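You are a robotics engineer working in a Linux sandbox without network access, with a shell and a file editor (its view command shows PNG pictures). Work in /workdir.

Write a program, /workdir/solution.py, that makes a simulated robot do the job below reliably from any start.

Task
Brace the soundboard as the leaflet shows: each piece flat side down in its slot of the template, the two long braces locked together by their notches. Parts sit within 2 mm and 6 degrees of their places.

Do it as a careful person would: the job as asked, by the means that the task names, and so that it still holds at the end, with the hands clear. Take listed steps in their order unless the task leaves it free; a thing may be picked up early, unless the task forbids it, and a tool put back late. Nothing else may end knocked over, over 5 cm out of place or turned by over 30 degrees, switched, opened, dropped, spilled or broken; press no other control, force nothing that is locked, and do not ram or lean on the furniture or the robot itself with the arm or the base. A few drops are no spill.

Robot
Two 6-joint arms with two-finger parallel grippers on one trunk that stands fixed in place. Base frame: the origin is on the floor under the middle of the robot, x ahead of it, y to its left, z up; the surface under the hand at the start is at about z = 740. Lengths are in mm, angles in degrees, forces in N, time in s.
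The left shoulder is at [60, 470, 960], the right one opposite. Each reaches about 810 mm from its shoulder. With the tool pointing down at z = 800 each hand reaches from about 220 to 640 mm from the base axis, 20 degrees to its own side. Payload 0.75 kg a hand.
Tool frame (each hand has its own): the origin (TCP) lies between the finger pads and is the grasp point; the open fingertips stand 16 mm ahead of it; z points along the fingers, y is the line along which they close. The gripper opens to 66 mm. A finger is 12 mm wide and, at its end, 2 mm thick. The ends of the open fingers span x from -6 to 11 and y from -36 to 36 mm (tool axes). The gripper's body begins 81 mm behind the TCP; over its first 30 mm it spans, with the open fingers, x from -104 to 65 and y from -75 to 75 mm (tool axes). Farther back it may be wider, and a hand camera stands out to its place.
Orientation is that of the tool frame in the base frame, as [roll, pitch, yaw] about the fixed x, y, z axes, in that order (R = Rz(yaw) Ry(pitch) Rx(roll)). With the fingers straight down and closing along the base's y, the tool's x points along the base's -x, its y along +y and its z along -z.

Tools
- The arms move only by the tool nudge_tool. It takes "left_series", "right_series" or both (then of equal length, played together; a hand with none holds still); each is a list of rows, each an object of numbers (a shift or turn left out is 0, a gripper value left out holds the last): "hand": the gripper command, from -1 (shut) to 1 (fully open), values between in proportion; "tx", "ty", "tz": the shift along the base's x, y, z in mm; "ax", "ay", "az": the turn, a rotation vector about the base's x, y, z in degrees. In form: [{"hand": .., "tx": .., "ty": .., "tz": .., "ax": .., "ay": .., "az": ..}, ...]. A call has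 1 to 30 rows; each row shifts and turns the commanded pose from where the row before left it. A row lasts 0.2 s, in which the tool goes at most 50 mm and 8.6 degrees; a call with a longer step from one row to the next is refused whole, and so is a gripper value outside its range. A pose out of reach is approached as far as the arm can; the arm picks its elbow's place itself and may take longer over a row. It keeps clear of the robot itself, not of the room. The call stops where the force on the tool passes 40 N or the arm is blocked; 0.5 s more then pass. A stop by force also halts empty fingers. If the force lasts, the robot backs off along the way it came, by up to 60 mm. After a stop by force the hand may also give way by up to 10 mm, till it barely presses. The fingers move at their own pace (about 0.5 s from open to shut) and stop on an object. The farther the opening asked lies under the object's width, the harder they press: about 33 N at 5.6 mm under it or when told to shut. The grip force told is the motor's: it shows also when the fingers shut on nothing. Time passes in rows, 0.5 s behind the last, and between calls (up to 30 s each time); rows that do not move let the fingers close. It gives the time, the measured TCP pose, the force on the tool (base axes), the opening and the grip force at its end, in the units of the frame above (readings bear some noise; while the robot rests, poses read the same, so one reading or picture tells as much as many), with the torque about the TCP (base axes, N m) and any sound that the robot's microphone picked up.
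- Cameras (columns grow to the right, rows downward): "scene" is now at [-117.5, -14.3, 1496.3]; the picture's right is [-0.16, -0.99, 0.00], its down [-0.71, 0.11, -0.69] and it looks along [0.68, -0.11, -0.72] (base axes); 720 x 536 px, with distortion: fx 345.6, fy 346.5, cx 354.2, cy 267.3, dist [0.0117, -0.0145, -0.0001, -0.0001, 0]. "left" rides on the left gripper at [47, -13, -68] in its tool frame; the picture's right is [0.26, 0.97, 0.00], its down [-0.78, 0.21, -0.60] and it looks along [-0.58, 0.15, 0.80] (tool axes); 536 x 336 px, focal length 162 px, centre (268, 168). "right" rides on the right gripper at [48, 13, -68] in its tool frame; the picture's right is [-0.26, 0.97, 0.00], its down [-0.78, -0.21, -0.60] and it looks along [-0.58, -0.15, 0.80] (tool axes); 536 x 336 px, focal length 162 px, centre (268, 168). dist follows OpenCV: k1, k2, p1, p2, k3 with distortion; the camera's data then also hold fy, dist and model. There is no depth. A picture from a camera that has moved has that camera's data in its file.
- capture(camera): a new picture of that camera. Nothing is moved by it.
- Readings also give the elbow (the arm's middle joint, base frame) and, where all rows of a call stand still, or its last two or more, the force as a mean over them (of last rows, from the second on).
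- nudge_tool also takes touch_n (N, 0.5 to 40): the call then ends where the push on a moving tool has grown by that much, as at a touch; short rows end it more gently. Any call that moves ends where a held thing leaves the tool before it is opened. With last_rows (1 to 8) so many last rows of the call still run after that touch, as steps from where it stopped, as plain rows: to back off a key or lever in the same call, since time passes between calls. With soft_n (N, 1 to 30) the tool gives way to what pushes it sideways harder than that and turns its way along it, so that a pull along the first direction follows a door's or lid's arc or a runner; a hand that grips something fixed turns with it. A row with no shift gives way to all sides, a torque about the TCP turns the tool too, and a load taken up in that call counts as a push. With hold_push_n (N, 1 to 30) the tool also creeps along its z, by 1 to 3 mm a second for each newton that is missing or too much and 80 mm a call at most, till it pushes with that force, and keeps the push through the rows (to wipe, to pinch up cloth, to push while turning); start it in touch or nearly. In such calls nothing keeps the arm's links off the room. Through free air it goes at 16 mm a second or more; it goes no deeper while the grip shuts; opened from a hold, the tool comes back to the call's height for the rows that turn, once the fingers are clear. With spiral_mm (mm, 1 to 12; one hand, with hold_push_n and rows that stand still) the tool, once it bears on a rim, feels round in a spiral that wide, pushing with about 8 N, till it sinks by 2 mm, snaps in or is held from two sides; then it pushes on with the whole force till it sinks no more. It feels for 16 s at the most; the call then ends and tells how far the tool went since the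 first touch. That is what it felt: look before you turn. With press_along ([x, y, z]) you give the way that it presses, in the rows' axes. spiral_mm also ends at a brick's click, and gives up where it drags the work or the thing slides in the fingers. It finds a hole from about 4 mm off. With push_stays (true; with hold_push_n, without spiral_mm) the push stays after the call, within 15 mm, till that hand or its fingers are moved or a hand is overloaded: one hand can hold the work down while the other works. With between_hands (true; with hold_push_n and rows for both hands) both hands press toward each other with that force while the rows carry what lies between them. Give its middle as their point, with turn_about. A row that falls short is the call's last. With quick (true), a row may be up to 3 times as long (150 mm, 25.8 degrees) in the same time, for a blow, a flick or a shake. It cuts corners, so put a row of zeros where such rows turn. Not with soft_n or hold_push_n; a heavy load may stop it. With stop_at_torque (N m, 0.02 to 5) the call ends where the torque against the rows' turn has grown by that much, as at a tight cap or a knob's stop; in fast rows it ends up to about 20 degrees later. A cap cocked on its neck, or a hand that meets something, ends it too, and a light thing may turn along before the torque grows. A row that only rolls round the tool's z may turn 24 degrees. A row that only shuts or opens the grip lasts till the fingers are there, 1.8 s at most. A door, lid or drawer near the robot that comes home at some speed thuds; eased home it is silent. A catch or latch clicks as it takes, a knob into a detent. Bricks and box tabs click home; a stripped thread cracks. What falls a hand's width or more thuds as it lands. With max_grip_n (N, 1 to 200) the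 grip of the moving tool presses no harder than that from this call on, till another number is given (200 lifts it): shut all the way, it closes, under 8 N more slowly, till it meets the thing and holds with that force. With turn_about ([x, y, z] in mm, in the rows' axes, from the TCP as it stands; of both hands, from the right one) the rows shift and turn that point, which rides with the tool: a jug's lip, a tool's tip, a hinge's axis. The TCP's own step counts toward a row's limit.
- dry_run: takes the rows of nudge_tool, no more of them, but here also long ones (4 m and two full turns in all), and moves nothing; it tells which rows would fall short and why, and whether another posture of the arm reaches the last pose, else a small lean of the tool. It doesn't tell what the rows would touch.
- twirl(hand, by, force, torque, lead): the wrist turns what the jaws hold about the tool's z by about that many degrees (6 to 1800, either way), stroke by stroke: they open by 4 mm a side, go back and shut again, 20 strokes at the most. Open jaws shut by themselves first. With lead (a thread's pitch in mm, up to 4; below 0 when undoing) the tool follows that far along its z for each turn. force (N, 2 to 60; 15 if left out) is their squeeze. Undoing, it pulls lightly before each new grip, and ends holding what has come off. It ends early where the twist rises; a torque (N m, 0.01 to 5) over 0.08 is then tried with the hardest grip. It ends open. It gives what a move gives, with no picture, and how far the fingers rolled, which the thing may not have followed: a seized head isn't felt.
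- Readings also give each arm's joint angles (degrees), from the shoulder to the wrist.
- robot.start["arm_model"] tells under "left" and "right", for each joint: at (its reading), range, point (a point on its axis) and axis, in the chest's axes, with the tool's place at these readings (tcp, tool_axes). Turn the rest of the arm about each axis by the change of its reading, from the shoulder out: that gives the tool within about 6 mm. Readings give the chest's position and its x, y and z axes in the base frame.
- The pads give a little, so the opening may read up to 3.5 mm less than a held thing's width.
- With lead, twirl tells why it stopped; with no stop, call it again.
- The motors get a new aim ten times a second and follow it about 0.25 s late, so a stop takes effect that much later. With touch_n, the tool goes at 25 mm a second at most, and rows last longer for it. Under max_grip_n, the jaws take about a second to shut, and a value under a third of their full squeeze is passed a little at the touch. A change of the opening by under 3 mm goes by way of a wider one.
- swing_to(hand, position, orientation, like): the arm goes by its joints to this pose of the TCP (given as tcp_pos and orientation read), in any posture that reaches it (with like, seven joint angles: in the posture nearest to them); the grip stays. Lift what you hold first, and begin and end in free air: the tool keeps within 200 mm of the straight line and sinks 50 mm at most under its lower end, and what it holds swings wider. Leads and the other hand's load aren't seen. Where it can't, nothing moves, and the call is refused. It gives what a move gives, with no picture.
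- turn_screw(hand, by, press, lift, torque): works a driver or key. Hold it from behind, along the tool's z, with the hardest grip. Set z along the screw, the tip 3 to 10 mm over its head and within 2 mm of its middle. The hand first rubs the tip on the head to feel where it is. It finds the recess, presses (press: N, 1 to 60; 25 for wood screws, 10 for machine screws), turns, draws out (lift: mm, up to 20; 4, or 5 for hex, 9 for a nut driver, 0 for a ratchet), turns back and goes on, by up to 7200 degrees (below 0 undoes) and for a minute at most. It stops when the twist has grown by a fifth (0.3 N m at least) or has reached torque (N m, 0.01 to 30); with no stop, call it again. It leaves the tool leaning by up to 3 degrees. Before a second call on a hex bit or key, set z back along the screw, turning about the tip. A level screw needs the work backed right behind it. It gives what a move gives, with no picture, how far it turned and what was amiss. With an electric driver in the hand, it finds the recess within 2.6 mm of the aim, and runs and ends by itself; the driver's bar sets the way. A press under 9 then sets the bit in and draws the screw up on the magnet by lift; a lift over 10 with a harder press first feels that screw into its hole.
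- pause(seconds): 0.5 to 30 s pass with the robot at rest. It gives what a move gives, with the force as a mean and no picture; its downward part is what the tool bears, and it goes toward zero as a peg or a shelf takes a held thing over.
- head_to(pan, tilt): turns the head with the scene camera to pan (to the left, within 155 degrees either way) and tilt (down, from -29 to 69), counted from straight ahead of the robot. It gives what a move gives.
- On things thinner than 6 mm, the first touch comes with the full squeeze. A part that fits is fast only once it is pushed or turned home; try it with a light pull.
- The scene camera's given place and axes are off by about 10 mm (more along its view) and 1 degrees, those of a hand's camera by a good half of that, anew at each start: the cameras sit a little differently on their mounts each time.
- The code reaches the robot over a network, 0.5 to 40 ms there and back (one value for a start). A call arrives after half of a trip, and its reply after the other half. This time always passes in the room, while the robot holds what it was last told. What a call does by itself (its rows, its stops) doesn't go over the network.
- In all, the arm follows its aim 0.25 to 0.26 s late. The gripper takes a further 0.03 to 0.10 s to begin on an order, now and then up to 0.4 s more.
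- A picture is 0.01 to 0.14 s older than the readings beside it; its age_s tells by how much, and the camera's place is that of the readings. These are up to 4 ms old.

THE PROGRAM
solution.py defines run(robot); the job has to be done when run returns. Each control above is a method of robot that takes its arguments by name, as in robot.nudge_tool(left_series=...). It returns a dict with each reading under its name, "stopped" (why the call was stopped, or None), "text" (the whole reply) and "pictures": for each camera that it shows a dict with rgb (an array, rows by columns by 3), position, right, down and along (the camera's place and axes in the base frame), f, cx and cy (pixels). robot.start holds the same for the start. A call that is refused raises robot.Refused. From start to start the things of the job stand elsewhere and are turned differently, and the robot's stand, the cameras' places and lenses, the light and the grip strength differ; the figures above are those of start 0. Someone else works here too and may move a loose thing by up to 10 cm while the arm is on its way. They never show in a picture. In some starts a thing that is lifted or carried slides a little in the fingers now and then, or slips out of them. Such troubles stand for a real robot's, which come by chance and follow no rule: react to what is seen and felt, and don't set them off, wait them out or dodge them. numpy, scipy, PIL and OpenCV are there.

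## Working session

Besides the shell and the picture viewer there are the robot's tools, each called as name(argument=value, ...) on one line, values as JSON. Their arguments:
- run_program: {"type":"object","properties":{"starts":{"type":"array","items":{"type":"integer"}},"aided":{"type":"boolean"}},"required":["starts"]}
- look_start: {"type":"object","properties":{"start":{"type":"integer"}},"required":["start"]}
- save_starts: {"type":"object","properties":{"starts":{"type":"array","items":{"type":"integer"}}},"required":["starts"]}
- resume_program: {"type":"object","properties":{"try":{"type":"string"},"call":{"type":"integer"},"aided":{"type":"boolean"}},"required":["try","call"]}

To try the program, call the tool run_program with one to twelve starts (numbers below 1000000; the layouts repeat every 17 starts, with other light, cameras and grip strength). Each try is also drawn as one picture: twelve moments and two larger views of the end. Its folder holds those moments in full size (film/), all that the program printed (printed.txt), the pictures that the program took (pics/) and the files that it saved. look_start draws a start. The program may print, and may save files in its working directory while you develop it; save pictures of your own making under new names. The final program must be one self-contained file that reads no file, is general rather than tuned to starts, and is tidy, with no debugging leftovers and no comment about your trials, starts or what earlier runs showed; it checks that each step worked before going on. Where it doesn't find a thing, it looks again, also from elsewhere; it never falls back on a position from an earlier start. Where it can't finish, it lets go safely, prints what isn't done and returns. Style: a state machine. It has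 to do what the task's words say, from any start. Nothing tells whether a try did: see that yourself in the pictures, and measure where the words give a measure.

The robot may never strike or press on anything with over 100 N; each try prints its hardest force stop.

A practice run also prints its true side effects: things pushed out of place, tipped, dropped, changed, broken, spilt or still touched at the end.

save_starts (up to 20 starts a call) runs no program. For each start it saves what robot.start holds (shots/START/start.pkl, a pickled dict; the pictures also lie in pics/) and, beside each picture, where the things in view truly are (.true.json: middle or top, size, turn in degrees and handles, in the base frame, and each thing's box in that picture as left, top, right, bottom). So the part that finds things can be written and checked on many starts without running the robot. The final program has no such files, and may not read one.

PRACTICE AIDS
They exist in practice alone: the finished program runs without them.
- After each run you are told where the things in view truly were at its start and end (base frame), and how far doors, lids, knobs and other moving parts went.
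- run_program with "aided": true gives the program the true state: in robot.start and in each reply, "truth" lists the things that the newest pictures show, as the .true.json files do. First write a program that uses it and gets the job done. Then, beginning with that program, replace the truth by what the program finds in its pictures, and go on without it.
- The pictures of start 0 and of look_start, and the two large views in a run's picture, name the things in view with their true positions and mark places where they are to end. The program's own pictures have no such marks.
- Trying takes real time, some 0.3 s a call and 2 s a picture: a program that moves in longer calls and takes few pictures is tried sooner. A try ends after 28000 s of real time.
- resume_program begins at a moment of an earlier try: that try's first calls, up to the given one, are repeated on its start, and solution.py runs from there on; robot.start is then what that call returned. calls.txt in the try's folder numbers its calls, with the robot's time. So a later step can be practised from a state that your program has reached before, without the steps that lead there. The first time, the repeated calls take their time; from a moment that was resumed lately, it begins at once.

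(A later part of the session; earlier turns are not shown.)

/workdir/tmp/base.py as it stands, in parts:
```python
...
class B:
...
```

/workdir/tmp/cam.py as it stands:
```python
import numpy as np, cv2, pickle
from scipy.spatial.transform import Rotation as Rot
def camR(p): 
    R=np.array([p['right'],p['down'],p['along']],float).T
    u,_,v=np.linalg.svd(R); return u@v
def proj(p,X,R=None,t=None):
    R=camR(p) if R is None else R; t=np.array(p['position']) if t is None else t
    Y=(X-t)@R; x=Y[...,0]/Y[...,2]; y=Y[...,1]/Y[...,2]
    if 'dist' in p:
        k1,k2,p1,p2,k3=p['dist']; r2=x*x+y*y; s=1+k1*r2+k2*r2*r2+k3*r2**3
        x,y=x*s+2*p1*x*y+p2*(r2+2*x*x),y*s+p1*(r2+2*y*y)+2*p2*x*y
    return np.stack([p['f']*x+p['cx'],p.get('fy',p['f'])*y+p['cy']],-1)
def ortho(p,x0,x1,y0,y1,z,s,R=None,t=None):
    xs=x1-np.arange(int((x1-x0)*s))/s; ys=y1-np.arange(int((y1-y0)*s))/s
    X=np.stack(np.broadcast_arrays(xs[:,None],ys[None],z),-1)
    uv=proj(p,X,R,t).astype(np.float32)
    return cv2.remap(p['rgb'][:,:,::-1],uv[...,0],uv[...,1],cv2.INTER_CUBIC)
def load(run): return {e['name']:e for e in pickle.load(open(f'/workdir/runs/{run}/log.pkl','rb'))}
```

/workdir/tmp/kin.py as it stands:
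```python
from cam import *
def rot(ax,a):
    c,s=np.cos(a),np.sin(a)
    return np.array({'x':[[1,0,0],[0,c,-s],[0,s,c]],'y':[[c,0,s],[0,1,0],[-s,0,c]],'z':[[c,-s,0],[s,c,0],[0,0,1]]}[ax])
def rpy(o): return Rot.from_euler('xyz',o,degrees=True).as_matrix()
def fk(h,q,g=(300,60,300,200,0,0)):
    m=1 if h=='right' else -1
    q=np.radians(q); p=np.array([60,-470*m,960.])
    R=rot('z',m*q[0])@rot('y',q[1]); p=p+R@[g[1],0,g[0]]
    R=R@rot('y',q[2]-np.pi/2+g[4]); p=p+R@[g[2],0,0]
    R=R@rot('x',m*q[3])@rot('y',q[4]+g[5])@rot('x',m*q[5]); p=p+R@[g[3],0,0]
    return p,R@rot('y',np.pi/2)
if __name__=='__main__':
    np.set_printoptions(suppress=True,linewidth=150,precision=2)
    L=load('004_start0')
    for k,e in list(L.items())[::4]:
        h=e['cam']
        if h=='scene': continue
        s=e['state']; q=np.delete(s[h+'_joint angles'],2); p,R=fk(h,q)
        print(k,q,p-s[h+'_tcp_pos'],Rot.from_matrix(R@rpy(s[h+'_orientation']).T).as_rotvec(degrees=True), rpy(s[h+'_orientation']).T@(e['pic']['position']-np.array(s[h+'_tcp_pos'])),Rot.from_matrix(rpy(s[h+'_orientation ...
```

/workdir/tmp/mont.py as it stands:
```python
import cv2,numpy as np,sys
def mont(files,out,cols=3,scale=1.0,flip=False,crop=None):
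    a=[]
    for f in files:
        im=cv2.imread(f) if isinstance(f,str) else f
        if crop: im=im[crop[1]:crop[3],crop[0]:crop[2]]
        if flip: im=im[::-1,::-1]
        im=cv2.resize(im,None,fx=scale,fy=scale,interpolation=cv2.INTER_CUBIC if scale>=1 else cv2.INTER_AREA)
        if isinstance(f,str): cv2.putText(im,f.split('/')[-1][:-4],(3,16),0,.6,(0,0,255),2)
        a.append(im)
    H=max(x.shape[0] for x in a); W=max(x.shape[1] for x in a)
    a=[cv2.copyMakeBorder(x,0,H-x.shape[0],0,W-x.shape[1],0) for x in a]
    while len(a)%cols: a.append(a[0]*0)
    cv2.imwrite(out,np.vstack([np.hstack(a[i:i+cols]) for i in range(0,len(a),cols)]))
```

```bash
cd /workdir/tmp; cat > pt.py <<'E'
from kin import *
import sys
np.set_printoptions(suppress=True,linewidth=150,precision=1,floatmode='fixed')
T=pickle.load(open('../runs/005_start0/T.pkl','rb')); c=np.zeros(6); h='right'
p0=np.array([480,-200,800.]); R0=np.diag([-1.,1,-1])
for i,t in enumerate(T):
    for r in t['rows']: c+=[r.get(k,0) for k in['tx','ty','tz','ax','ay','az']]
    if i<32 or i%2==0: print(t['tag'],t['clock'],c[[0,1,2,5]],t[h+'_tcp_pos']-p0,Rot.from_matrix(rpy(t[h+'_orientation'])@R0.T).as_rotvec(degrees=True),np.delete(t[h+'_joint angles'],2),np.round(t[h+'_contact_force']).astype(int))
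E
python3 pt.py | tr -s ' '
```

```text
start 4.2 [0.0 0.0 0.0 0.0] [3.4 0.8 5.5] [-0.0 -0.5 -0.1] [32.7 40.1 79.0 -0.3 60.4 32.9] [1 1 2]
pause 5.8 [0.0 0.0 0.0 0.0] [3.1 0.9 5.2] [-0.0 -0.5 -0.0] [32.7 40.1 79.1 -0.3 60.4 32.9] [ 0 -1 2]
pause 7.3 [0.0 0.0 0.0 0.0] [2.7 0.9 5.0] [-0.0 -0.5 -0.0] [32.7 40.1 79.1 -0.3 60.4 32.9] [1 1 0]
pause 8.8 [0.0 0.0 0.0 0.0] [2.4 0.8 4.7] [-0.0 -0.4 -0.0] [32.8 40.1 79.1 -0.3 60.4 32.9] [1 0 2]
zero 9.5 [0.0 0.0 0.0 0.0] [2.3 0.8 4.5] [-0.0 -0.4 -0.0] [32.8 40.1 79.2 -0.3 60.4 32.9] [0 0 2]
zero 10.2 [0.0 0.0 0.0 0.0] [2.2 0.7 4.1] [-0.0 -0.4 -0.0] [32.8 40.1 79.2 -0.2 60.4 32.9] [0 0 1]
zero 10.9 [0.0 0.0 0.0 0.0] [2.1 0.7 4.0] [-0.0 -0.4 -0.0] [32.8 40.2 79.2 -0.2 60.4 32.9] [ 1 -1 2]
tx 11.6 [1.0 0.0 0.0 0.0] [2.0 0.7 3.7] [-0.0 -0.4 -0.0] [32.8 40.2 79.2 -0.2 60.4 32.9] [-2 -1 2]
tx 12.3 [2.0 0.0 0.0 0.0] [1.6 0.4 2.8] [-0.1 -0.3 -0.0] [32.8 40.3 79.2 -0.2 60.4 32.9] [-4 -3 1]
tx 13.1 [3.0 0.0 0.0 0.0] [1.5 0.4 2.2] [-0.2 -0.2 -0.0] [32.8 40.4 79.2 -0.2 60.4 32.9] [-6 -4 2]
tx 13.8 [4.0 0.0 0.0 0.0] [1.1 0.1 1.8] [-0.3 -0.0 0.0] [32.8 40.4 79.2 -0.2 60.5 32.9] [-6 -4 1]
tx 14.5 [5.0 0.0 0.0 0.0] [1.3 0.4 1.1] [-0.3 -0.0 0.0] [32.8 40.6 79.0 -0.2 60.6 32.9] [-8 -4 1]
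tx 15.2 [6.0 0.0 0.0 0.0] [2.3 0.8 0.3] [-0.3 0.1 0.0] [32.8 40.9 78.6 -0.2 60.7 32.9] [-7 -4 2]
tx 15.9 [7.0 0.0 0.0 0.0] [2.7 1.1 0.5] [-0.3 0.1 0.0] [32.8 41.0 78.4 -0.2 60.8 32.9] [-7 -4 1]
tx 16.6 [8.0 0.0 0.0 0.0] [4.0 1.8 0.5] [-0.3 -0.0 0.0] [32.8 41.2 78.0 -0.2 61.0 32.9] [-7 -4 1]
tx 17.4 [7.0 0.0 0.0 0.0] [4.2 1.9 0.5] [-0.3 0.0 -0.1] [32.8 41.2 78.0 -0.2 61.0 32.9] [-4 -4 2]
tx 18.1 [6.0 0.0 0.0 0.0] [4.3 1.9 0.5] [-0.3 0.0 -0.1] [32.7 41.2 78.0 -0.2 61.0 32.9] [-1 0 1]
tx 18.8 [5.0 0.0 0.0 0.0] [4.4 2.1 0.4] [-0.2 -0.1 -0.1] [32.7 41.2 78.0 -0.2 60.9 32.9] [1 0 1]
tx 19.5 [4.0 0.0 0.0 0.0] [ 4.1 2.0 -0.1] [-0.2 -0.1 -0.1] [32.7 41.2 78.1 -0.2 60.7 32.9] [3 2 1]
tx 20.3 [3.0 0.0 0.0 0.0] [ 3.7 1.7 -1.1] [-0.2 -0.1 -0.1] [32.7 41.2 78.3 -0.2 60.6 32.9] [3 2 1]
tx 21.0 [2.0 0.0 0.0 0.0] [ 3.0 1.0 -2.2] [-0.3 0.0 -0.1] [32.7 41.2 78.6 -0.2 60.4 32.9] [4 2 0]
tx 21.7 [1.0 0.0 0.0 0.0] [ 1.4 0.2 -3.8] [-0.4 0.2 -0.1] [32.8 41.2 78.9 -0.2 60.3 32.9] [5 3 0]
tx 22.4 [0.0 0.0 0.0 0.0] [ 0.3 -0.4 -5.2] [-0.5 0.3 -0.1] [32.8 41.2 79.2 -0.2 60.2 32.9] [ 6 4 -2]
tx 23.1 [-1.0 0.0 0.0 0.0] [-1.3 -1.1 -6.9] [-0.6 0.5 -0.1] [32.8 41.2 79.6 -0.2 59.9 32.9] [ 6 3 -3]
tx 23.8 [-2.0 0.0 0.0 0.0] [-2.0 -1.0 -7.3] [-0.6 0.5 -0.1] [32.8 41.2 79.7 -0.2 59.9 33.0] [ 7 4 -2]
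tx 24.5 [-3.0 0.0 0.0 0.0] [-3.9 -1.5 -8.3] [-0.7 0.7 -0.1] [32.9 41.1 80.1 -0.2 59.8 33.0] [ 8 5 -3]
tx 25.2 [-4.0 0.0 0.0 0.0] [-4.9 -1.3 -8.4] [-0.7 0.7 -0.1] [33.0 41.0 80.3 -0.2 59.7 33.1] [ 8 6 -3]
tx 26.0 [-3.0 0.0 0.0 0.0] [-5.0 -1.3 -8.4] [-0.7 0.7 -0.1] [33.0 41.0 80.3 -0.2 59.7 33.1] [ 6 5 -2]
tx 26.7 [-2.0 0.0 0.0 0.0] [-5.1 -1.3 -8.3] [-0.7 0.7 -0.1] [33.0 41.0 80.4 -0.2 59.7 33.1] [ 5 2 -3]
tx 27.4 [-1.0 0.0 0.0 0.0] [-5.1 -1.4 -8.1] [-0.7 0.7 -0.1] [33.0 41.0 80.4 -0.2 59.7 33.1] [-1 -1 -3]
tx 28.1 [0.0 0.0 0.0 0.0] [-5.4 -1.5 -7.9] [-0.8 0.8 -0.1] [33.0 40.9 80.3 -0.2 59.8 33.1] [-3 -2 -2]
ty 28.8 [0.0 1.0 0.0 0.0] [-4.7 -0.9 -7.3] [-0.7 0.7 -0.1] [33.0 40.9 80.2 -0.2 59.9 33.1] [-2 -3 -2]
ty 29.6 [0.0 2.0 0.0 0.0] [-4.6 -0.8 -7.2] [-0.7 0.7 -0.1] [33.0 40.9 80.2 -0.2 59.9 33.1] [-3 -2 -1]
ty 31.1 [0.0 4.0 0.0 0.0] [-1.7 1.2 -4.3] [-0.4 0.3 0.0] [33.0 40.9 79.5 -0.2 60.1 33.1] [-5 -4 0]
ty 32.5 [0.0 6.0 0.0 0.0] [-2.2 2.7 -4.0] [-0.4 0.2 0.0] [33.2 40.9 79.5 -0.2 60.1 33.2] [-3 -3 0]
ty 33.9 [0.0 8.0 0.0 0.0] [-2.2 4.8 -2.4] [-0.3 0.1 0.0] [33.4 40.9 79.2 -0.2 60.2 33.4] [-6 -4 0]
ty 35.4 [0.0 6.0 0.0 0.0] [-2.2 4.9 -2.1] [-0.3 0.1 0.0] [33.4 40.9 79.1 -0.2 60.3 33.4] [0 0 0]
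ty 36.8 [0.0 4.0 0.0 0.0] [-1.9 5.2 -2.1] [-0.2 0.0 -0.0] [33.4 40.9 79.1 -0.2 60.2 33.4] [3 2 0]
ty 38.3 [0.0 2.0 0.0 0.0] [-2.1 5.0 -2.7] [-0.2 0.0 -0.0] [33.4 40.9 79.2 -0.2 60.0 33.4] [5 3 0]
ty 39.7 [0.0 0.0 0.0 0.0] [-2.8 4.1 -4.3] [-0.3 0.1 0.1] [33.4 40.9 79.6 -0.2 59.8 33.4] [5 3 0]
ty 41.1 [ 0.0 -2.0 0.0 0.0] [-2.5 1.9 -4.6] [-0.3 0.2 0.0] [33.1 40.9 79.7 -0.2 59.8 33.1] [ 5 3 -2]
ty 42.5 [ 0.0 -4.0 0.0 0.0] [-2.8 -1.2 -6.3] [-0.4 0.4 0.0] [32.9 40.9 80.1 -0.2 59.6 32.9] [ 5 4 -2]
ty 44.0 [ 0.0 -2.0 0.0 0.0] [-2.7 -1.5 -6.2] [-0.4 0.4 0.0] [32.8 40.8 80.1 -0.2 59.6 32.9] [ 6 3 -2]
ty 45.4 [0.0 0.0 0.0 0.0] [-3.0 -1.7 -6.0] [-0.5 0.5 0.0] [32.8 40.8 80.1 -0.2 59.8 32.9] [ 0 -1 -2]
tz 46.8 [0.0 0.0 2.0 0.0] [-3.1 -1.7 -5.7] [-0.5 0.5 0.0] [32.8 40.8 80.1 -0.2 59.9 32.9] [ 0 0 -1]
tz 48.3 [0.0 0.0 4.0 0.0] [-3.6 -1.9 -5.2] [-0.6 0.7 0.0] [32.8 40.8 80.1 -0.2 60.1 32.9] [ 1 1 -2]
tz 49.7 [0.0 0.0 6.0 0.0] [-4.1 -2.0 -4.8] [-0.7 0.8 0.0] [32.9 40.7 80.1 -0.2 60.3 32.9] [ 2 0 -3]
tz 51.1 [0.0 0.0 8.0 0.0] [-4.7 -2.5 -3.8] [-0.8 1.0 0.0] [32.9 40.6 80.0 -0.2 60.6 32.9] [ 2 0 -3]
tz 52.6 [0.0 0.0 6.0 0.0] [-4.3 -2.1 -3.5] [-0.8 0.9 0.0] [32.9 40.6 80.0 -0.1 60.6 32.9] [ 0 0 -3]
tz 54.0 [0.0 0.0 4.0 0.0] [-3.8 -1.7 -3.1] [-0.7 0.8 0.0] [32.9 40.6 80.0 -0.1 60.5 32.9] [ 0 -2 0]
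tz 55.5 [0.0 0.0 2.0 0.0] [-2.4 -0.9 -2.9] [-0.4 0.4 0.0] [32.9 40.6 80.0 -0.1 60.1 32.9] [ 0 0 -1]
tz 56.9 [0.0 0.0 0.0 0.0] [-1.6 -0.2 -3.0] [-0.3 0.1 0.0] [32.9 40.6 79.9 -0.1 59.8 32.9] [2 0 0]
tz 58.3 [ 0.0 0.0 -2.0 0.0] [-0.9 0.3 -3.1] [-0.1 -0.1 -0.0] [32.9 40.6 80.0 -0.1 59.5 32.9] [2 2 1]
tz 59.7 [ 0.0 0.0 -4.0 0.0] [-0.4 0.7 -3.2] [ 0.0 -0.2 0.0] [32.9 40.6 80.0 -0.1 59.3 32.9] [ 0 -1 2]
tz 61.2 [ 0.0 0.0 -2.0 0.0] [-0.8 0.5 -3.2] [-0.1 -0.1 -0.0] [32.9 40.6 80.0 -0.1 59.4 32.9] [-2 -2 0]
tz 62.6 [0.0 0.0 0.0 0.0] [-1.3 0.2 -3.2] [-0.2 -0.0 0.0] [32.9 40.6 80.0 -0.1 59.6 32.9] [0 0 0]
az 64.0 [0.0 0.0 0.0 0.8] [-2.1 0.0 -2.9] [-0.3 0.2 0.7] [32.9 40.6 80.0 -0.1 59.8 32.2] [-2 -2 0]
az 65.5 [0.0 0.0 0.0 1.6] [-2.0 1.2 -3.1] [0.1 0.3 1.5] [32.9 40.6 79.9 0.3 59.7 31.2] [2 2 0]
az 67.0 [0.0 0.0 0.0 2.4] [-1.7 0.8 -2.9] [-0.0 0.2 2.0] [32.9 40.6 80.0 0.1 59.7 30.8] [ 0 0 -1]
az 68.4 [0.0 0.0 0.0 3.2] [-2.1 0.7 -2.9] [-0.1 0.2 2.8] [32.9 40.6 80.0 0.1 59.7 30.0] [0 0 1]
az 69.9 [0.0 0.0 0.0 2.4] [-2.2 0.5 -2.8] [-0.1 0.3 2.8] [32.9 40.6 79.9 0.1 59.8 30.0] [1 0 0]
az 71.4 [0.0 0.0 0.0 1.6] [-1.4 0.5 -3.0] [-0.1 -0.0 1.8] [32.9 40.6 80.0 -0.1 59.6 31.1] [ 4 3 -2]
az 72.8 [0.0 0.0 0.0 0.8] [-1.5 0.5 -3.0] [-0.1 -0.0 1.4] [32.9 40.5 80.0 -0.1 59.6 31.5] [3 2 0]
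az 74.3 [0.0 0.0 0.0 0.0] [-1.8 0.3 -2.9] [-0.1 0.1 0.7] [32.9 40.5 80.0 -0.1 59.7 32.2] [ 0 1 -1]
az 75.7 [ 0.0 0.0 0.0 -0.8] [-1.9 0.4 -3.0] [-0.2 0.1 0.1] [32.9 40.5 80.0 -0.1 59.7 32.8] [0 0 0]
az 77.1 [ 0.0 0.0 0.0 -1.6] [-1.7 -0.1 -2.9] [-0.3 0.1 -1.5] [32.9 40.5 80.0 -0.2 59.8 34.5] [ 0 -1 0]
az 78.5 [ 0.0 0.0 0.0 -0.8] [-2.1 1.0 -2.8] [ 0.0 0.2 -1.1] [32.9 40.5 80.0 0.2 59.7 33.8] [-1 0 0]
az 80.0 [ 0.0 0.0 0.0 -0.0] [-2.3 0.9 -2.7] [ 0.0 0.3 -0.3] [32.9 40.5 80.0 0.2 59.8 33.1] [ 0 0 -1]
pause 85.0 [ 0.0 0.0 0.0 -0.0] [-2.3 0.9 -2.6] [ 0.0 0.3 -0.3] [32.9 40.5 80.0 0.2 59.8 33.1] [ 1 -1 -1]
```

```bash
cd /workdir; mkdir -p src
cat > src/a_geo.py <<'E'
import numpy as np
import cv2
from scipy import ndimage
from scipy.interpolate import CubicSpline
from scipy.spatial.transform import Rotation

DEG = np.pi / 180


# ----------------------------------------------------------------------------
# Rigid motions, as 4 x 4 matrices in mm
# ----------------------------------------------------------------------------

def frame(rotation=None, origin=(0, 0, 0)):
    pose = np.eye(4)
    if rotation is not None:
        pose[:3, :3] = rotation
    pose[:3, 3] = origin
    return pose


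def shift(x=0.0, y=0.0, z=0.0):
    return frame(None, (x, y, z))


def turn(axis, degrees):
    c, s = np.cos(degrees * DEG), np.sin(degrees * DEG)
    i, j = {"x": (1, 2), "y": (2, 0), "z": (0, 1)}[axis]
    pose = np.eye(4)
    pose[i, i], pose[i, j], pose[j, i], pose[j, j] = c, -s, s, c
    return pose


def flat_pose(x, y, z, yaw):
    return shift(x, y, z) @ turn("z", yaw)


def inverse(pose):
    return frame(pose[:3, :3].T, -pose[:3, :3].T @ pose[:3, 3])


def apply(pose, points):
    return np.asarray(points) @ pose[:3, :3].T + pose[:3, 3]


def twist(step):
    """The motion of a step: three shifts in mm and a rotation vector in degrees."""
    return frame(cv2.Rodrigues(np.asarray(step[3:], float) * DEG)[0], step[:3])


def twists(steps):
    poses = np.tile(np.eye(4), (len(steps), 1, 1))
    poses[:, :3, :3] = Rotation.from_rotvec(steps[:, 3:], degrees=True).as_matrix()
    poses[:, :3, 3] = steps[:, :3]
    return poses


def rotation_vector(matrix):
    return Rotation.from_matrix(matrix).as_rotvec(degrees=True)


def offset(start, end):
    """The step from start to end, in the axes of start."""
    motion = inverse(start) @ end
    return np.r_[motion[:3, 3], rotation_vector(motion[:3, :3])]


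def difference(start, end):
    """The step from start to end, in the base's axes."""
    return np.r_[end[:3, 3] - start[:3, 3], rotation_vector(end[:3, :3] @ start[:3, :3].T)]


def moved(pose, step):
    """The pose after a step in the base's axes."""
    return frame(twist(step)[:3, :3] @ pose[:3, :3], pose[:3, 3] + step[:3])


def raised(pose, height):
    return shift(z=height) @ pose


def yaw_of(pose):
    return np.arctan2(pose[1, 0], pose[0, 0]) / DEG


def wrap(degrees, period=360):
    return (degrees + period / 2) % period - period / 2


def norm(vector):
    return float(np.linalg.norm(vector))


def unit(vectors):
    return vectors / np.maximum(np.linalg.norm(vectors, axis=-1, keepdims=True), 1e-9)


E
cat > src/b_kin.py <<'E'
# ----------------------------------------------------------------------------
# The arms' kinematics
# ----------------------------------------------------------------------------

SIDE = {"left": -1, "right": 1}
UPPER_ARM, ELBOW_OFFSET, FOREARM, HAND = 300.0, 60.0, 300.0, 200.0
JOINT_MIN = np.array([-175, -104, 2, -175, -105, -175.0])
JOINT_MAX = np.array([175, 70, 178, 175, 126, 175.0])
POINTING_DOWN = turn("y", 180)


def shoulder(side):
    return np.array([60.0, -470.0 * SIDE[side], 960.0])


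def links(side, q):
    """The frames at the shoulder, the elbow, the wrist and the TCP."""
    sign = SIDE[side]
    upper = frame(None, shoulder(side)) @ turn("z", sign * q[0]) @ turn("y", q[1])
    elbow = upper @ shift(ELBOW_OFFSET, 0, UPPER_ARM) @ turn("y", q[2] - 90)
    wrist = elbow @ shift(FOREARM) @ turn("x", sign * q[3]) @ turn("y", q[4])
    return upper, elbow, wrist, wrist @ turn("x", sign * q[5]) @ shift(HAND) @ turn("y", 90)


def forward(side, q):
    return links(side, q)[3]


def joints_for(side, pose):
    """The joint angles that give this pose of the TCP, or None beyond the arm's length."""
    sign = SIDE[side]
    wrist = pose[:3, 3] - HAND * pose[:3, 2] - shoulder(side)
    upper, bend = np.hypot(UPPER_ARM, ELBOW_OFFSET), np.arctan2(ELBOW_OFFSET, UPPER_ARM)
    cosine = (wrist @ wrist - upper ** 2 - FOREARM ** 2) / (2 * upper * FOREARM)
    if abs(cosine) >= 1:
        return None
    fold = np.arccos(cosine)
    lean = (np.arctan2(np.hypot(wrist[0], wrist[1]), wrist[2])
            - np.arctan2(FOREARM * np.sin(fold), upper + FOREARM * cosine))
    q = np.array([np.arctan2(wrist[1], wrist[0]), lean - bend, fold + bend]) / DEG
    rest = (turn("z", q[0]) @ turn("y", q[1] + q[2] - 90)).T[:3, :3] @ (pose @ turn("y", -90))[:3, :3]
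    hand = np.array([np.arctan2(rest[1, 0], -rest[2, 0]), np.arccos(np.clip(rest[0, 0], -1, 1)),
                     np.arctan2(rest[0, 1], rest[0, 2])]) / DEG
    return np.r_[q, hand] * [sign, 1, 1, sign, 1, sign]


E
cat > tmp/build.sh <<'E'
cd /workdir; cat src/*.py > solution.py
E
cat src/a_geo.py src/b_kin.py > solution.py; cat >> solution.py <<'E'
import pickle
def read(r,h): return frame(Rotation.from_euler('xyz',r[h+'_orientation'],degrees=True).as_matrix(),r[h+'_tcp_pos'])
def run(robot):
    log=[]; rng=np.random.default_rng(1)
    park={'left':shift(250,450,1000)@POINTING_DOWN,'right':shift(250,-450,1000)@POINTING_DOWN}
    C={}
    def swing(h,P):
        q=joints_for(h,P)
        r=robot.swing_to(hand=h,position=P[:3,3].tolist(),orientation=Rotation.from_matrix(P[:3,:3]).as_euler('xyz',degrees=True).tolist(),like=np.insert(q,2,0).tolist()); C[h]=P
        return r
    def go(h,q1,tag):
        q0=joints_for(h,C[h]); n=int(max(2,np.ceil(abs(difference(C[h],forward(h,q1))/[25,25,25,5,5,5]).max()),np.ceil(abs(q1-q0).max()/6))); rows=[]
        for i in range(1,n+1):
            P=forward(h,q0+(q1-q0)*(i/n)); rows.append(dict(zip(['tx','ty','tz','ax','ay','az'],difference(C[h],P).tolist()))); C[h]=P
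        rows+=[{'tx':0}]*2
        while rows: r=robot.nudge_tool(**{h+'_series':rows[:30]}); rows=rows[30:]
        log.append(dict(tag=tag,h=h,qc=q1,state={k:v for k,v in r.items() if k not in('pictures','truth','text')}))
        if r['stopped']: print(r['stopped'])
        return r
    def cap(c): 
        r=robot.capture(camera=c); log.append(dict(tag='pic',h=c,pic=r['pictures'][c],state=log[-1]['state'] if log else None))
    log.append(dict(tag='start',h=None,state={k:v for k,v in robot.start.items() if k not in('pictures','truth','text')}))
    print(robot.dry_run(left_series=[{'tx':10},{'tx':900}])['text'])
    for h in SIDE: r=swing(h,park[h]); print(r['clock'],r['stopped'],difference(park[h],read(r,h)).round(1))
    cap('scene')
    for h in SIDE:
        n=0
        while n<14:
            cam=np.array([rng.uniform(380,660),rng.uniform(-480,260),rng.uniform(830,900)])
            yaw=rng.uniform(-110,110); az=np.arctan2(*(cam-shoulder(h))[1::-1])/DEG
            P=frame(None,cam)@turn('z',az+rng.uniform(-30,30))@turn('y',-rng.uniform(-5,40))@turn('z',yaw)@POINTING_DOWN
            q=joints_for(h,P)
            if q is None or q[2]<30 or q[1]>66 or abs(q[5])>160 or q[4]<15 or abs(q[3])>70: continue
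            o=apply(P,[48,0,-68]); d=P[:3,:3]@unit(np.array([-.3,0,1.])); hit=o+d*(755-o[2])/d[2]
            if d[2]>-.45 or abs(hit[0]-500)>90 or abs(hit[1]+100)>190: continue
            n+=1; s=rng.choice([-1,1],6)
            go(h,q+3*s,'far'); go(h,q,'a'); cap(h); go(h,q-2.5*s,'b'); go(h,q,'c'); 
            if n<6: cap(h)
        go(h,joints_for(h,park[h]),'far')
    pickle.dump(log,open('log.pkl','wb'))
E
```

```text
(no output)
```

run_program(starts=[0,4,13])

```text
start 0: the program ran to its end; ended at 234 s after 158 calls; force stops 0; side effects: none; picture: runs/006_start0/film.png
truly, at the start (base frame, mm): notched long brace middle [539.0, 185.0, 748.0], turned -7.0 degrees; lapped long brace middle [576.0, 250.0, 748.0], turned 177.0 degrees; thick cross bar middle [444.0, -362.0, 748.0], turned -4.0 degrees; long tone bar middle [509.0, 359.0, 746.0], turned -13.0 degrees; short tone bar middle [390.0, 303.0, 746.0], turned 2.0 degrees; finger brace middle [667.0, -399.0, 745.0], turned 130.0 degrees; finger brace middle [588.0, -372.0, 745.0], turned -75.0 degrees; finger brace middle [525.0, -488.0, 745.0], turned -170.0 degrees; finger brace middle [630.0, -508.0, 745.0], turned 44.0 degrees; bridge plate middle [452.0, -444.0, 748.0], turned -99.0 degrees; flat neck brace middle [381.0, -496.0, 757.0], turned -16.0 degrees; ribbed rest middle [390.0, -466.0, 747.0], turned -106.0 degrees
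truly, at the end (base frame, mm): notched long brace middle [539.0, 185.0, 748.0], turned -7.0 degrees; lapped long brace middle [576.0, 250.0, 748.0], turned 177.0 degrees; thick cross bar middle [444.0, -362.0, 748.0], turned -4.0 degrees; long tone bar middle [509.0, 359.0, 746.0], turned -13.0 degrees; short tone bar middle [390.0, 303.0, 746.0], turned 2.0 degrees; finger brace middle [667.0, -399.0, 745.0], turned 130.0 degrees; finger brace middle [588.0, -372.0, 745.0], turned -75.0 degrees; finger brace middle [525.0, -488.0, 745.0], turned -170.0 degrees; finger brace middle [630.0, -508.0, 745.0], turned 44.0 degrees; bridge plate middle [452.0, -444.0, 748.0], turned -99.0 degrees; flat neck brace middle [381.0, -496.0, 757.0], turned -16.0 degrees; ribbed rest middle [390.0, -466.0, 747.0], turned -106.0 degrees; silver pickup middle [378.0, 718.0, 751.0], turned -90.0 degrees; slim white pickup middle [378.0, 790.0, 751.0], turned -90.0 degrees; wide pickup ring middle [490.0, 718.0, 743.0], turned -90.0 degrees
left hand would fall short: row 1, 2 (row 1: the arm is stretched; short by 6.0 mm and 0.0 degrees; no clear posture reaches the last pose from here)
2.9 None [-0.6 -1.1 -2.  -0.   0.7  0.1]
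4.5 None [ 0.   1.4 -2.  -0.1  0.7  0.1]

start 4: the program ran to its end; ended at 234 s after 158 calls; force stops 1, the hardest at 40 N; side effects: none; picture: runs/006_start4/film.png
truly, at the start (base frame, mm): notched long brace middle [504.0, 181.0, 748.0], turned -5.0 degrees; lapped long brace middle [514.0, 234.0, 748.0], turned 1.0 degrees; thick cross bar middle [449.0, -372.0, 748.0], turned 6.0 degrees; long tone bar middle [628.0, 369.0, 746.0], turned 136.0 degrees; short tone bar middle [391.0, 385.0, 746.0], turned -146.0 degrees; finger brace middle [692.0, -364.0, 745.0], turned -109.0 degrees; finger brace middle [610.0, -357.0, 745.0], turned 12.0 degrees; finger brace middle [575.0, -411.0, 745.0], turned 140.0 degrees; finger brace middle [657.0, -503.0, 745.0], turned 92.0 degrees; bridge plate middle [568.0, -465.0, 742.0], turned -23.0 degrees; flat neck brace middle [388.0, -491.0, 757.0], turned -7.0 degrees; ribbed rest middle [391.0, -460.0, 747.0], turned -97.0 degrees
truly, at the end (base frame, mm): notched long brace middle [504.0, 181.0, 748.0], turned -5.0 degrees; lapped long brace middle [514.0, 234.0, 748.0], turned 1.0 degrees; thick cross bar middle [449.0, -372.0, 748.0], turned 6.0 degrees; long tone bar middle [628.0, 369.0, 746.0], turned 136.0 degrees; short tone bar middle [391.0, 385.0, 746.0], turned -146.0 degrees; finger brace middle [692.0, -364.0, 745.0], turned -109.0 degrees; finger brace middle [610.0, -357.0, 745.0], turned 12.0 degrees; finger brace middle [575.0, -411.0, 745.0], turned 140.0 degrees; finger brace middle [657.0, -503.0, 745.0], turned 92.0 degrees; bridge plate middle [568.0, -465.0, 742.0], turned -23.0 degrees; flat neck brace middle [388.0, -491.0, 757.0], turned -7.0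 degrees; ribbed rest middle [391.0, -460.0, 747.0], turned -97.0 degrees; silver pickup middle [378.0, 718.0, 751.0], turned -90.0 degrees
left hand would fall short: row 2 (row 2: the arm is stretched; short by 881.0 mm and 0.0 degrees; no clear posture reaches the last pose from here)
2.6 None [-0.2 -0.6 -1.5  0.2  0.7 -0.3]
4.0 None [ 0.4  1.1 -2.4  0.1  0.8  0.1]
stopped in row 20 (left hand): the force on the tool passed its limit at 40 N (the readings are from after the stop); the commanded pose is now the measured one

start 13: the program ran to its end; ended at 235 s after 158 calls; force stops 0; side effects: none; picture: runs/006_start13/film.png
truly, at the start (base frame, mm): notched long brace middle [483.0, 180.0, 748.0], turned -176.0 degrees; lapped long brace middle [465.0, 217.0, 748.0], turned 0.0 degrees; thick cross bar middle [424.0, -371.0, 748.0], turned -9.0 degrees; long tone bar middle [534.0, 262.0, 746.0], turned 11.0 degrees; short tone bar middle [394.0, 412.0, 746.0], turned -87.0 degrees; finger brace middle [723.0, -303.0, 745.0], turned 14.0 degrees; finger brace middle [670.0, -398.0, 745.0], turned -87.0 degrees; finger brace middle [522.0, -473.0, 745.0], turned -171.0 degrees; finger brace middle [605.0, -487.0, 745.0], turned 12.0 degrees; bridge plate middle [538.0, -402.0, 747.0], turned -19.0 degrees; flat neck brace middle [390.0, -503.0, 757.0], turned 7.0 degrees; ribbed rest middle [386.0, -473.0, 747.0], turned -83.0 degrees
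truly, at the end (base frame, mm): notched long brace middle [483.0, 180.0, 748.0], turned -176.0 degrees; lapped long brace middle [465.0, 217.0, 748.0], turned 0.0 degrees; thick cross bar middle [424.0, -371.0, 748.0], turned -9.0 degrees; long tone bar middle [534.0, 262.0, 746.0], turned 11.0 degrees; short tone bar middle [394.0, 412.0, 746.0], turned -87.0 degrees; finger brace middle [723.0, -303.0, 745.0], turned 14.0 degrees; finger brace middle [670.0, -398.0, 745.0], turned -87.0 degrees; finger brace middle [522.0, -473.0, 745.0], turned -171.0 degrees; finger brace middle [605.0, -487.0, 745.0], turned 12.0 degrees; bridge plate middle [538.0, -402.0, 747.0], turned -19.0 degrees; flat neck brace middle [390.0, -503.0, 757.0], turned 7.0 degrees; ribbed rest middle [386.0, -473.0, 747.0], turned -83.0 degrees; silver pickup middle [378.0, 718.0, 751.0], turned -90.0 degrees; slim white pickup middle [378.0, 790.0, 751.0], turned -90.0 degrees; wide pickup ring middle [490.0, 718.0, 743.0], turned -90.0 degrees
left hand would fall short: row 2 (row 2: the arm is stretched; short by 884.0 mm and 0.0 degrees; no clear posture reaches the last pose from here)
2.7 None [-0.1 -1.6 -1.3  0.   0.6 -0.2]
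3.9 None [ 1.1  0.7 -2.1 -0.1  0.7  0.1]
```

```bash
cd /workdir/tmp; cat ../src/a_geo.py ../src/b_kin.py > g.py; cat > db.py <<'E'
from g import *
import pickle
np.set_printoptions(suppress=True,linewidth=150,precision=2)
def read(r,h): return frame(Rotation.from_euler('xyz',r[h+'_orientation'],degrees=True).as_matrix(),r[h+'_tcp_pos'])
if __name__=='__main__':
  for s in (0,4,13):
    L=pickle.load(open(f'../runs/006_start{s}/log.pkl','rb'))
    for i,e in enumerate(L):
        if e['tag']=='far' and e['state']['stopped']: 
            print('STOP',i,e['qc'],L[i-2].get('qc',L[i-1].get('qc')),e['state']['left_tcp_pos'],e['state']['left_orientation'],e['state']['left_joint angles'],e['state']['left_contact_force'],e['state']['clock'])
    for h in SIDE:
        if s==4 and h=='left': continue
        E=[e for e in L if e['h']==h and e['tag'] in 'abc']; D=[];B=[];Q=[];X=[]
        for a,b,c in zip(E[::3],E[1::3],E[2::3]):
            sg=np.sign(b['qc']-a['qc']); q=[joints_for(h,read(e['state'],h)) for e in(a,b,c)]
            X.append(q[0]-np.delete(a['state'][h+'_joint angles'],2))
            la,lb,lc=[e['qc']-x for e,x in zip((a,b,c),q)]
            D.append((lb-lc)*sg/2); B.append((lb+lc)/2); Q.append(a['qc'])
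        print(s,h,'d',np.mean(D,0),np.std(D,0),'\n   bias',np.mean(B,0),np.std(B,0),'ik-read',np.mean(X,0),np.std(X,0))
        if s==0 and h=='right': print(np.c_[np.round(Q),D,B])
E
python3 db.py
```

```text
0 left d [0.09 0.78 0.48 0.14 0.19 0.31] [0.07 0.1  0.16 0.11 0.11 0.16] 
   bias [ 0.   -1.31 -0.62 -0.02 -0.04 -0.  ] [0.07 0.15 0.19 0.17 0.11 0.22] ik-read [-0.01 -0.12  0.14  0.04 -0.04  0.03] [0.02 0.03 0.07 0.09 0.08 0.09]
0 right d [0.17 0.8  0.45 0.06 0.14 0.24] [0.09 0.18 0.32 0.16 0.23 0.22] 
   bias [-0.01 -1.28 -0.49  0.04 -0.1  -0.03] [0.09 0.23 0.3  0.18 0.28 0.23] ik-read [-0.   -0.14  0.12  0.    0.    0.04] [0.05 0.05 0.09 0.09 0.07 0.07]
[[  43.     49.     54.      5.     49.     83.      0.13    0.87    0.5     0.08   -0.26    0.27   -0.03   -1.35   -1.04    0.03    0.13   -0.1 ]
 [  46.     17.    112.    -48.     25.     11.      0.27    0.62    0.44    0.35    0.12    0.55    0.2    -0.97   -0.63    0.17    0.38   -0.13]
 [  45.     16.    112.     27.     20.    -96.      0.24    0.91    0.15   -0.21    0.18   -0.16   -0.17   -1.23   -0.09    0.5    -0.39   -0.52]
 [  25.     17.    104.      6.     49.   -106.      0.31    0.76    0.39    0.11    0.06    0.43    0.06   -1.05   -0.31   -0.07   -0.29    0.29]
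 [  43.     27.     91.    -11.     42.    -13.      0.34    0.62    0.45   -0.13    0.25   -0.08   -0.09   -1.06   -0.64   -0.08   -0.26   -0.01]
 [  38.     47.     57.     -3.     72.    -35.      0.11    0.56   -0.11    0.14    0.43    0.3    -0.02   -1.5    -0.45    0.02    0.08    0.02]
 [  40.     49.     59.     16.     52.      8.      0.07    0.77    0.22   -0.03    0.17    0.38    0.01   -1.27   -0.98   -0.05    0.31    0.08]
 [  48.     58.     40.     -0.     57.    -47.      0.04    1.35    1.41    0.13    0.78    0.3     0.01   -1.64   -0.51    0.02   -0.17   -0.03]
 [  30.     33.     78.     -3.     55.     91.      0.24    0.82    0.62    0.2     0.      0.21    0.11   -1.18   -0.8    -0.08    0.26    0.11]
 [  42.     51.     48.     -9.     65.     -4.      0.12    0.89    0.41    0.01   -0.06    0.58   -0.08   -1.73    0.     -0.09   -0.48    0.02]
 [  38.     33.     87.     13.     31.    -19.      0.2     0.74    0.4    -0.06    0.03    0.07    0.02   -1.25   -0.36   -0.27   -0.38    0.34]
 [  36.     39.     76.     34.     34.   -136.      0.11    0.75    0.52   -0.14    0.17   -0.01   -0.02   -1.45   -0.21    0.26   -0.37    0.01]
 [  57.     38.     74.     -7.     53.     83.      0.1     0.8     0.48    0.12    0.01    0.33    0.02   -1.38   -0.29   -0.02   -0.21    0.03]
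 [  55.     27.    106.    -47.     27.    151.      0.14    0.7     0.48    0.26    0.04    0.15   -0.16   -0.92   -0.51    0.23   -0.07   -0.48]]
STOP 47 [  32.16   56.17   58.01   32.35   38.68 -156.31] [ 43.91  32.35  84.52 -16.05  44.8  -56.74] [561.3, 58.2, 792.8] [145.6, -4.0, 15.1] [33.6, 55.2, 0.0, 59.4, 30.6, 40.2, -151.9] [9.6, -5.8, 0.0] 64.0
4 right d [0.16 0.77 0.42 0.1  0.11 0.22] [0.1  0.09 0.14 0.18 0.17 0.22] 
   bias [-0.02 -1.39 -0.32 -0.05 -0.16  0.11] [0.08 0.29 0.25 0.26 0.26 0.26] ik-read [-0.   -0.12  0.15  0.01 -0.01  0.03] [0.04 0.05 0.08 0.13 0.08 0.13]
13 left d [0.14 0.77 0.42 0.08 0.09 0.2 ] [0.06 0.12 0.17 0.16 0.14 0.2 ] 
   bias [ 0.05 -1.27 -0.68 -0.12 -0.03  0.18] [0.11 0.19 0.29 0.29 0.19 0.35] ik-read [ 0.   -0.14  0.14  0.   -0.04  0.07] [0.02 0.04 0.07 0.08 0.07 0.08]
13 right d [0.16 0.76 0.42 0.14 0.2  0.25] [0.08 0.14 0.17 0.19 0.17 0.25] 
   bias [-0.04 -1.33 -0.39  0.   -0.18 -0.02] [0.08 0.37 0.44 0.29 0.25 0.31] ik-read [ 0.01 -0.14  0.16 -0.02 -0.03  0.06] [0.03 0.05 0.09 0.06 0.08 0.07]
```

```bash
cd /workdir/tmp; ls ../runs/006_start4/film; python3 -c "
from mont import *
import glob
f=sorted(glob.glob('../runs/006_start4/film/*.png'))
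mont(f[2:6]+f[8:10],'v.png',cols=3,scale=1.4,crop=(150,90,530,360))"
```

```text
00_0s.png
01_16s.png
02_29s.png
03_49s.png
04_70s.png
05_86s.png
06_111s.png
07_124s.png
08_148s.png
09_178s.png
10_198s.png
11_234s.png
```

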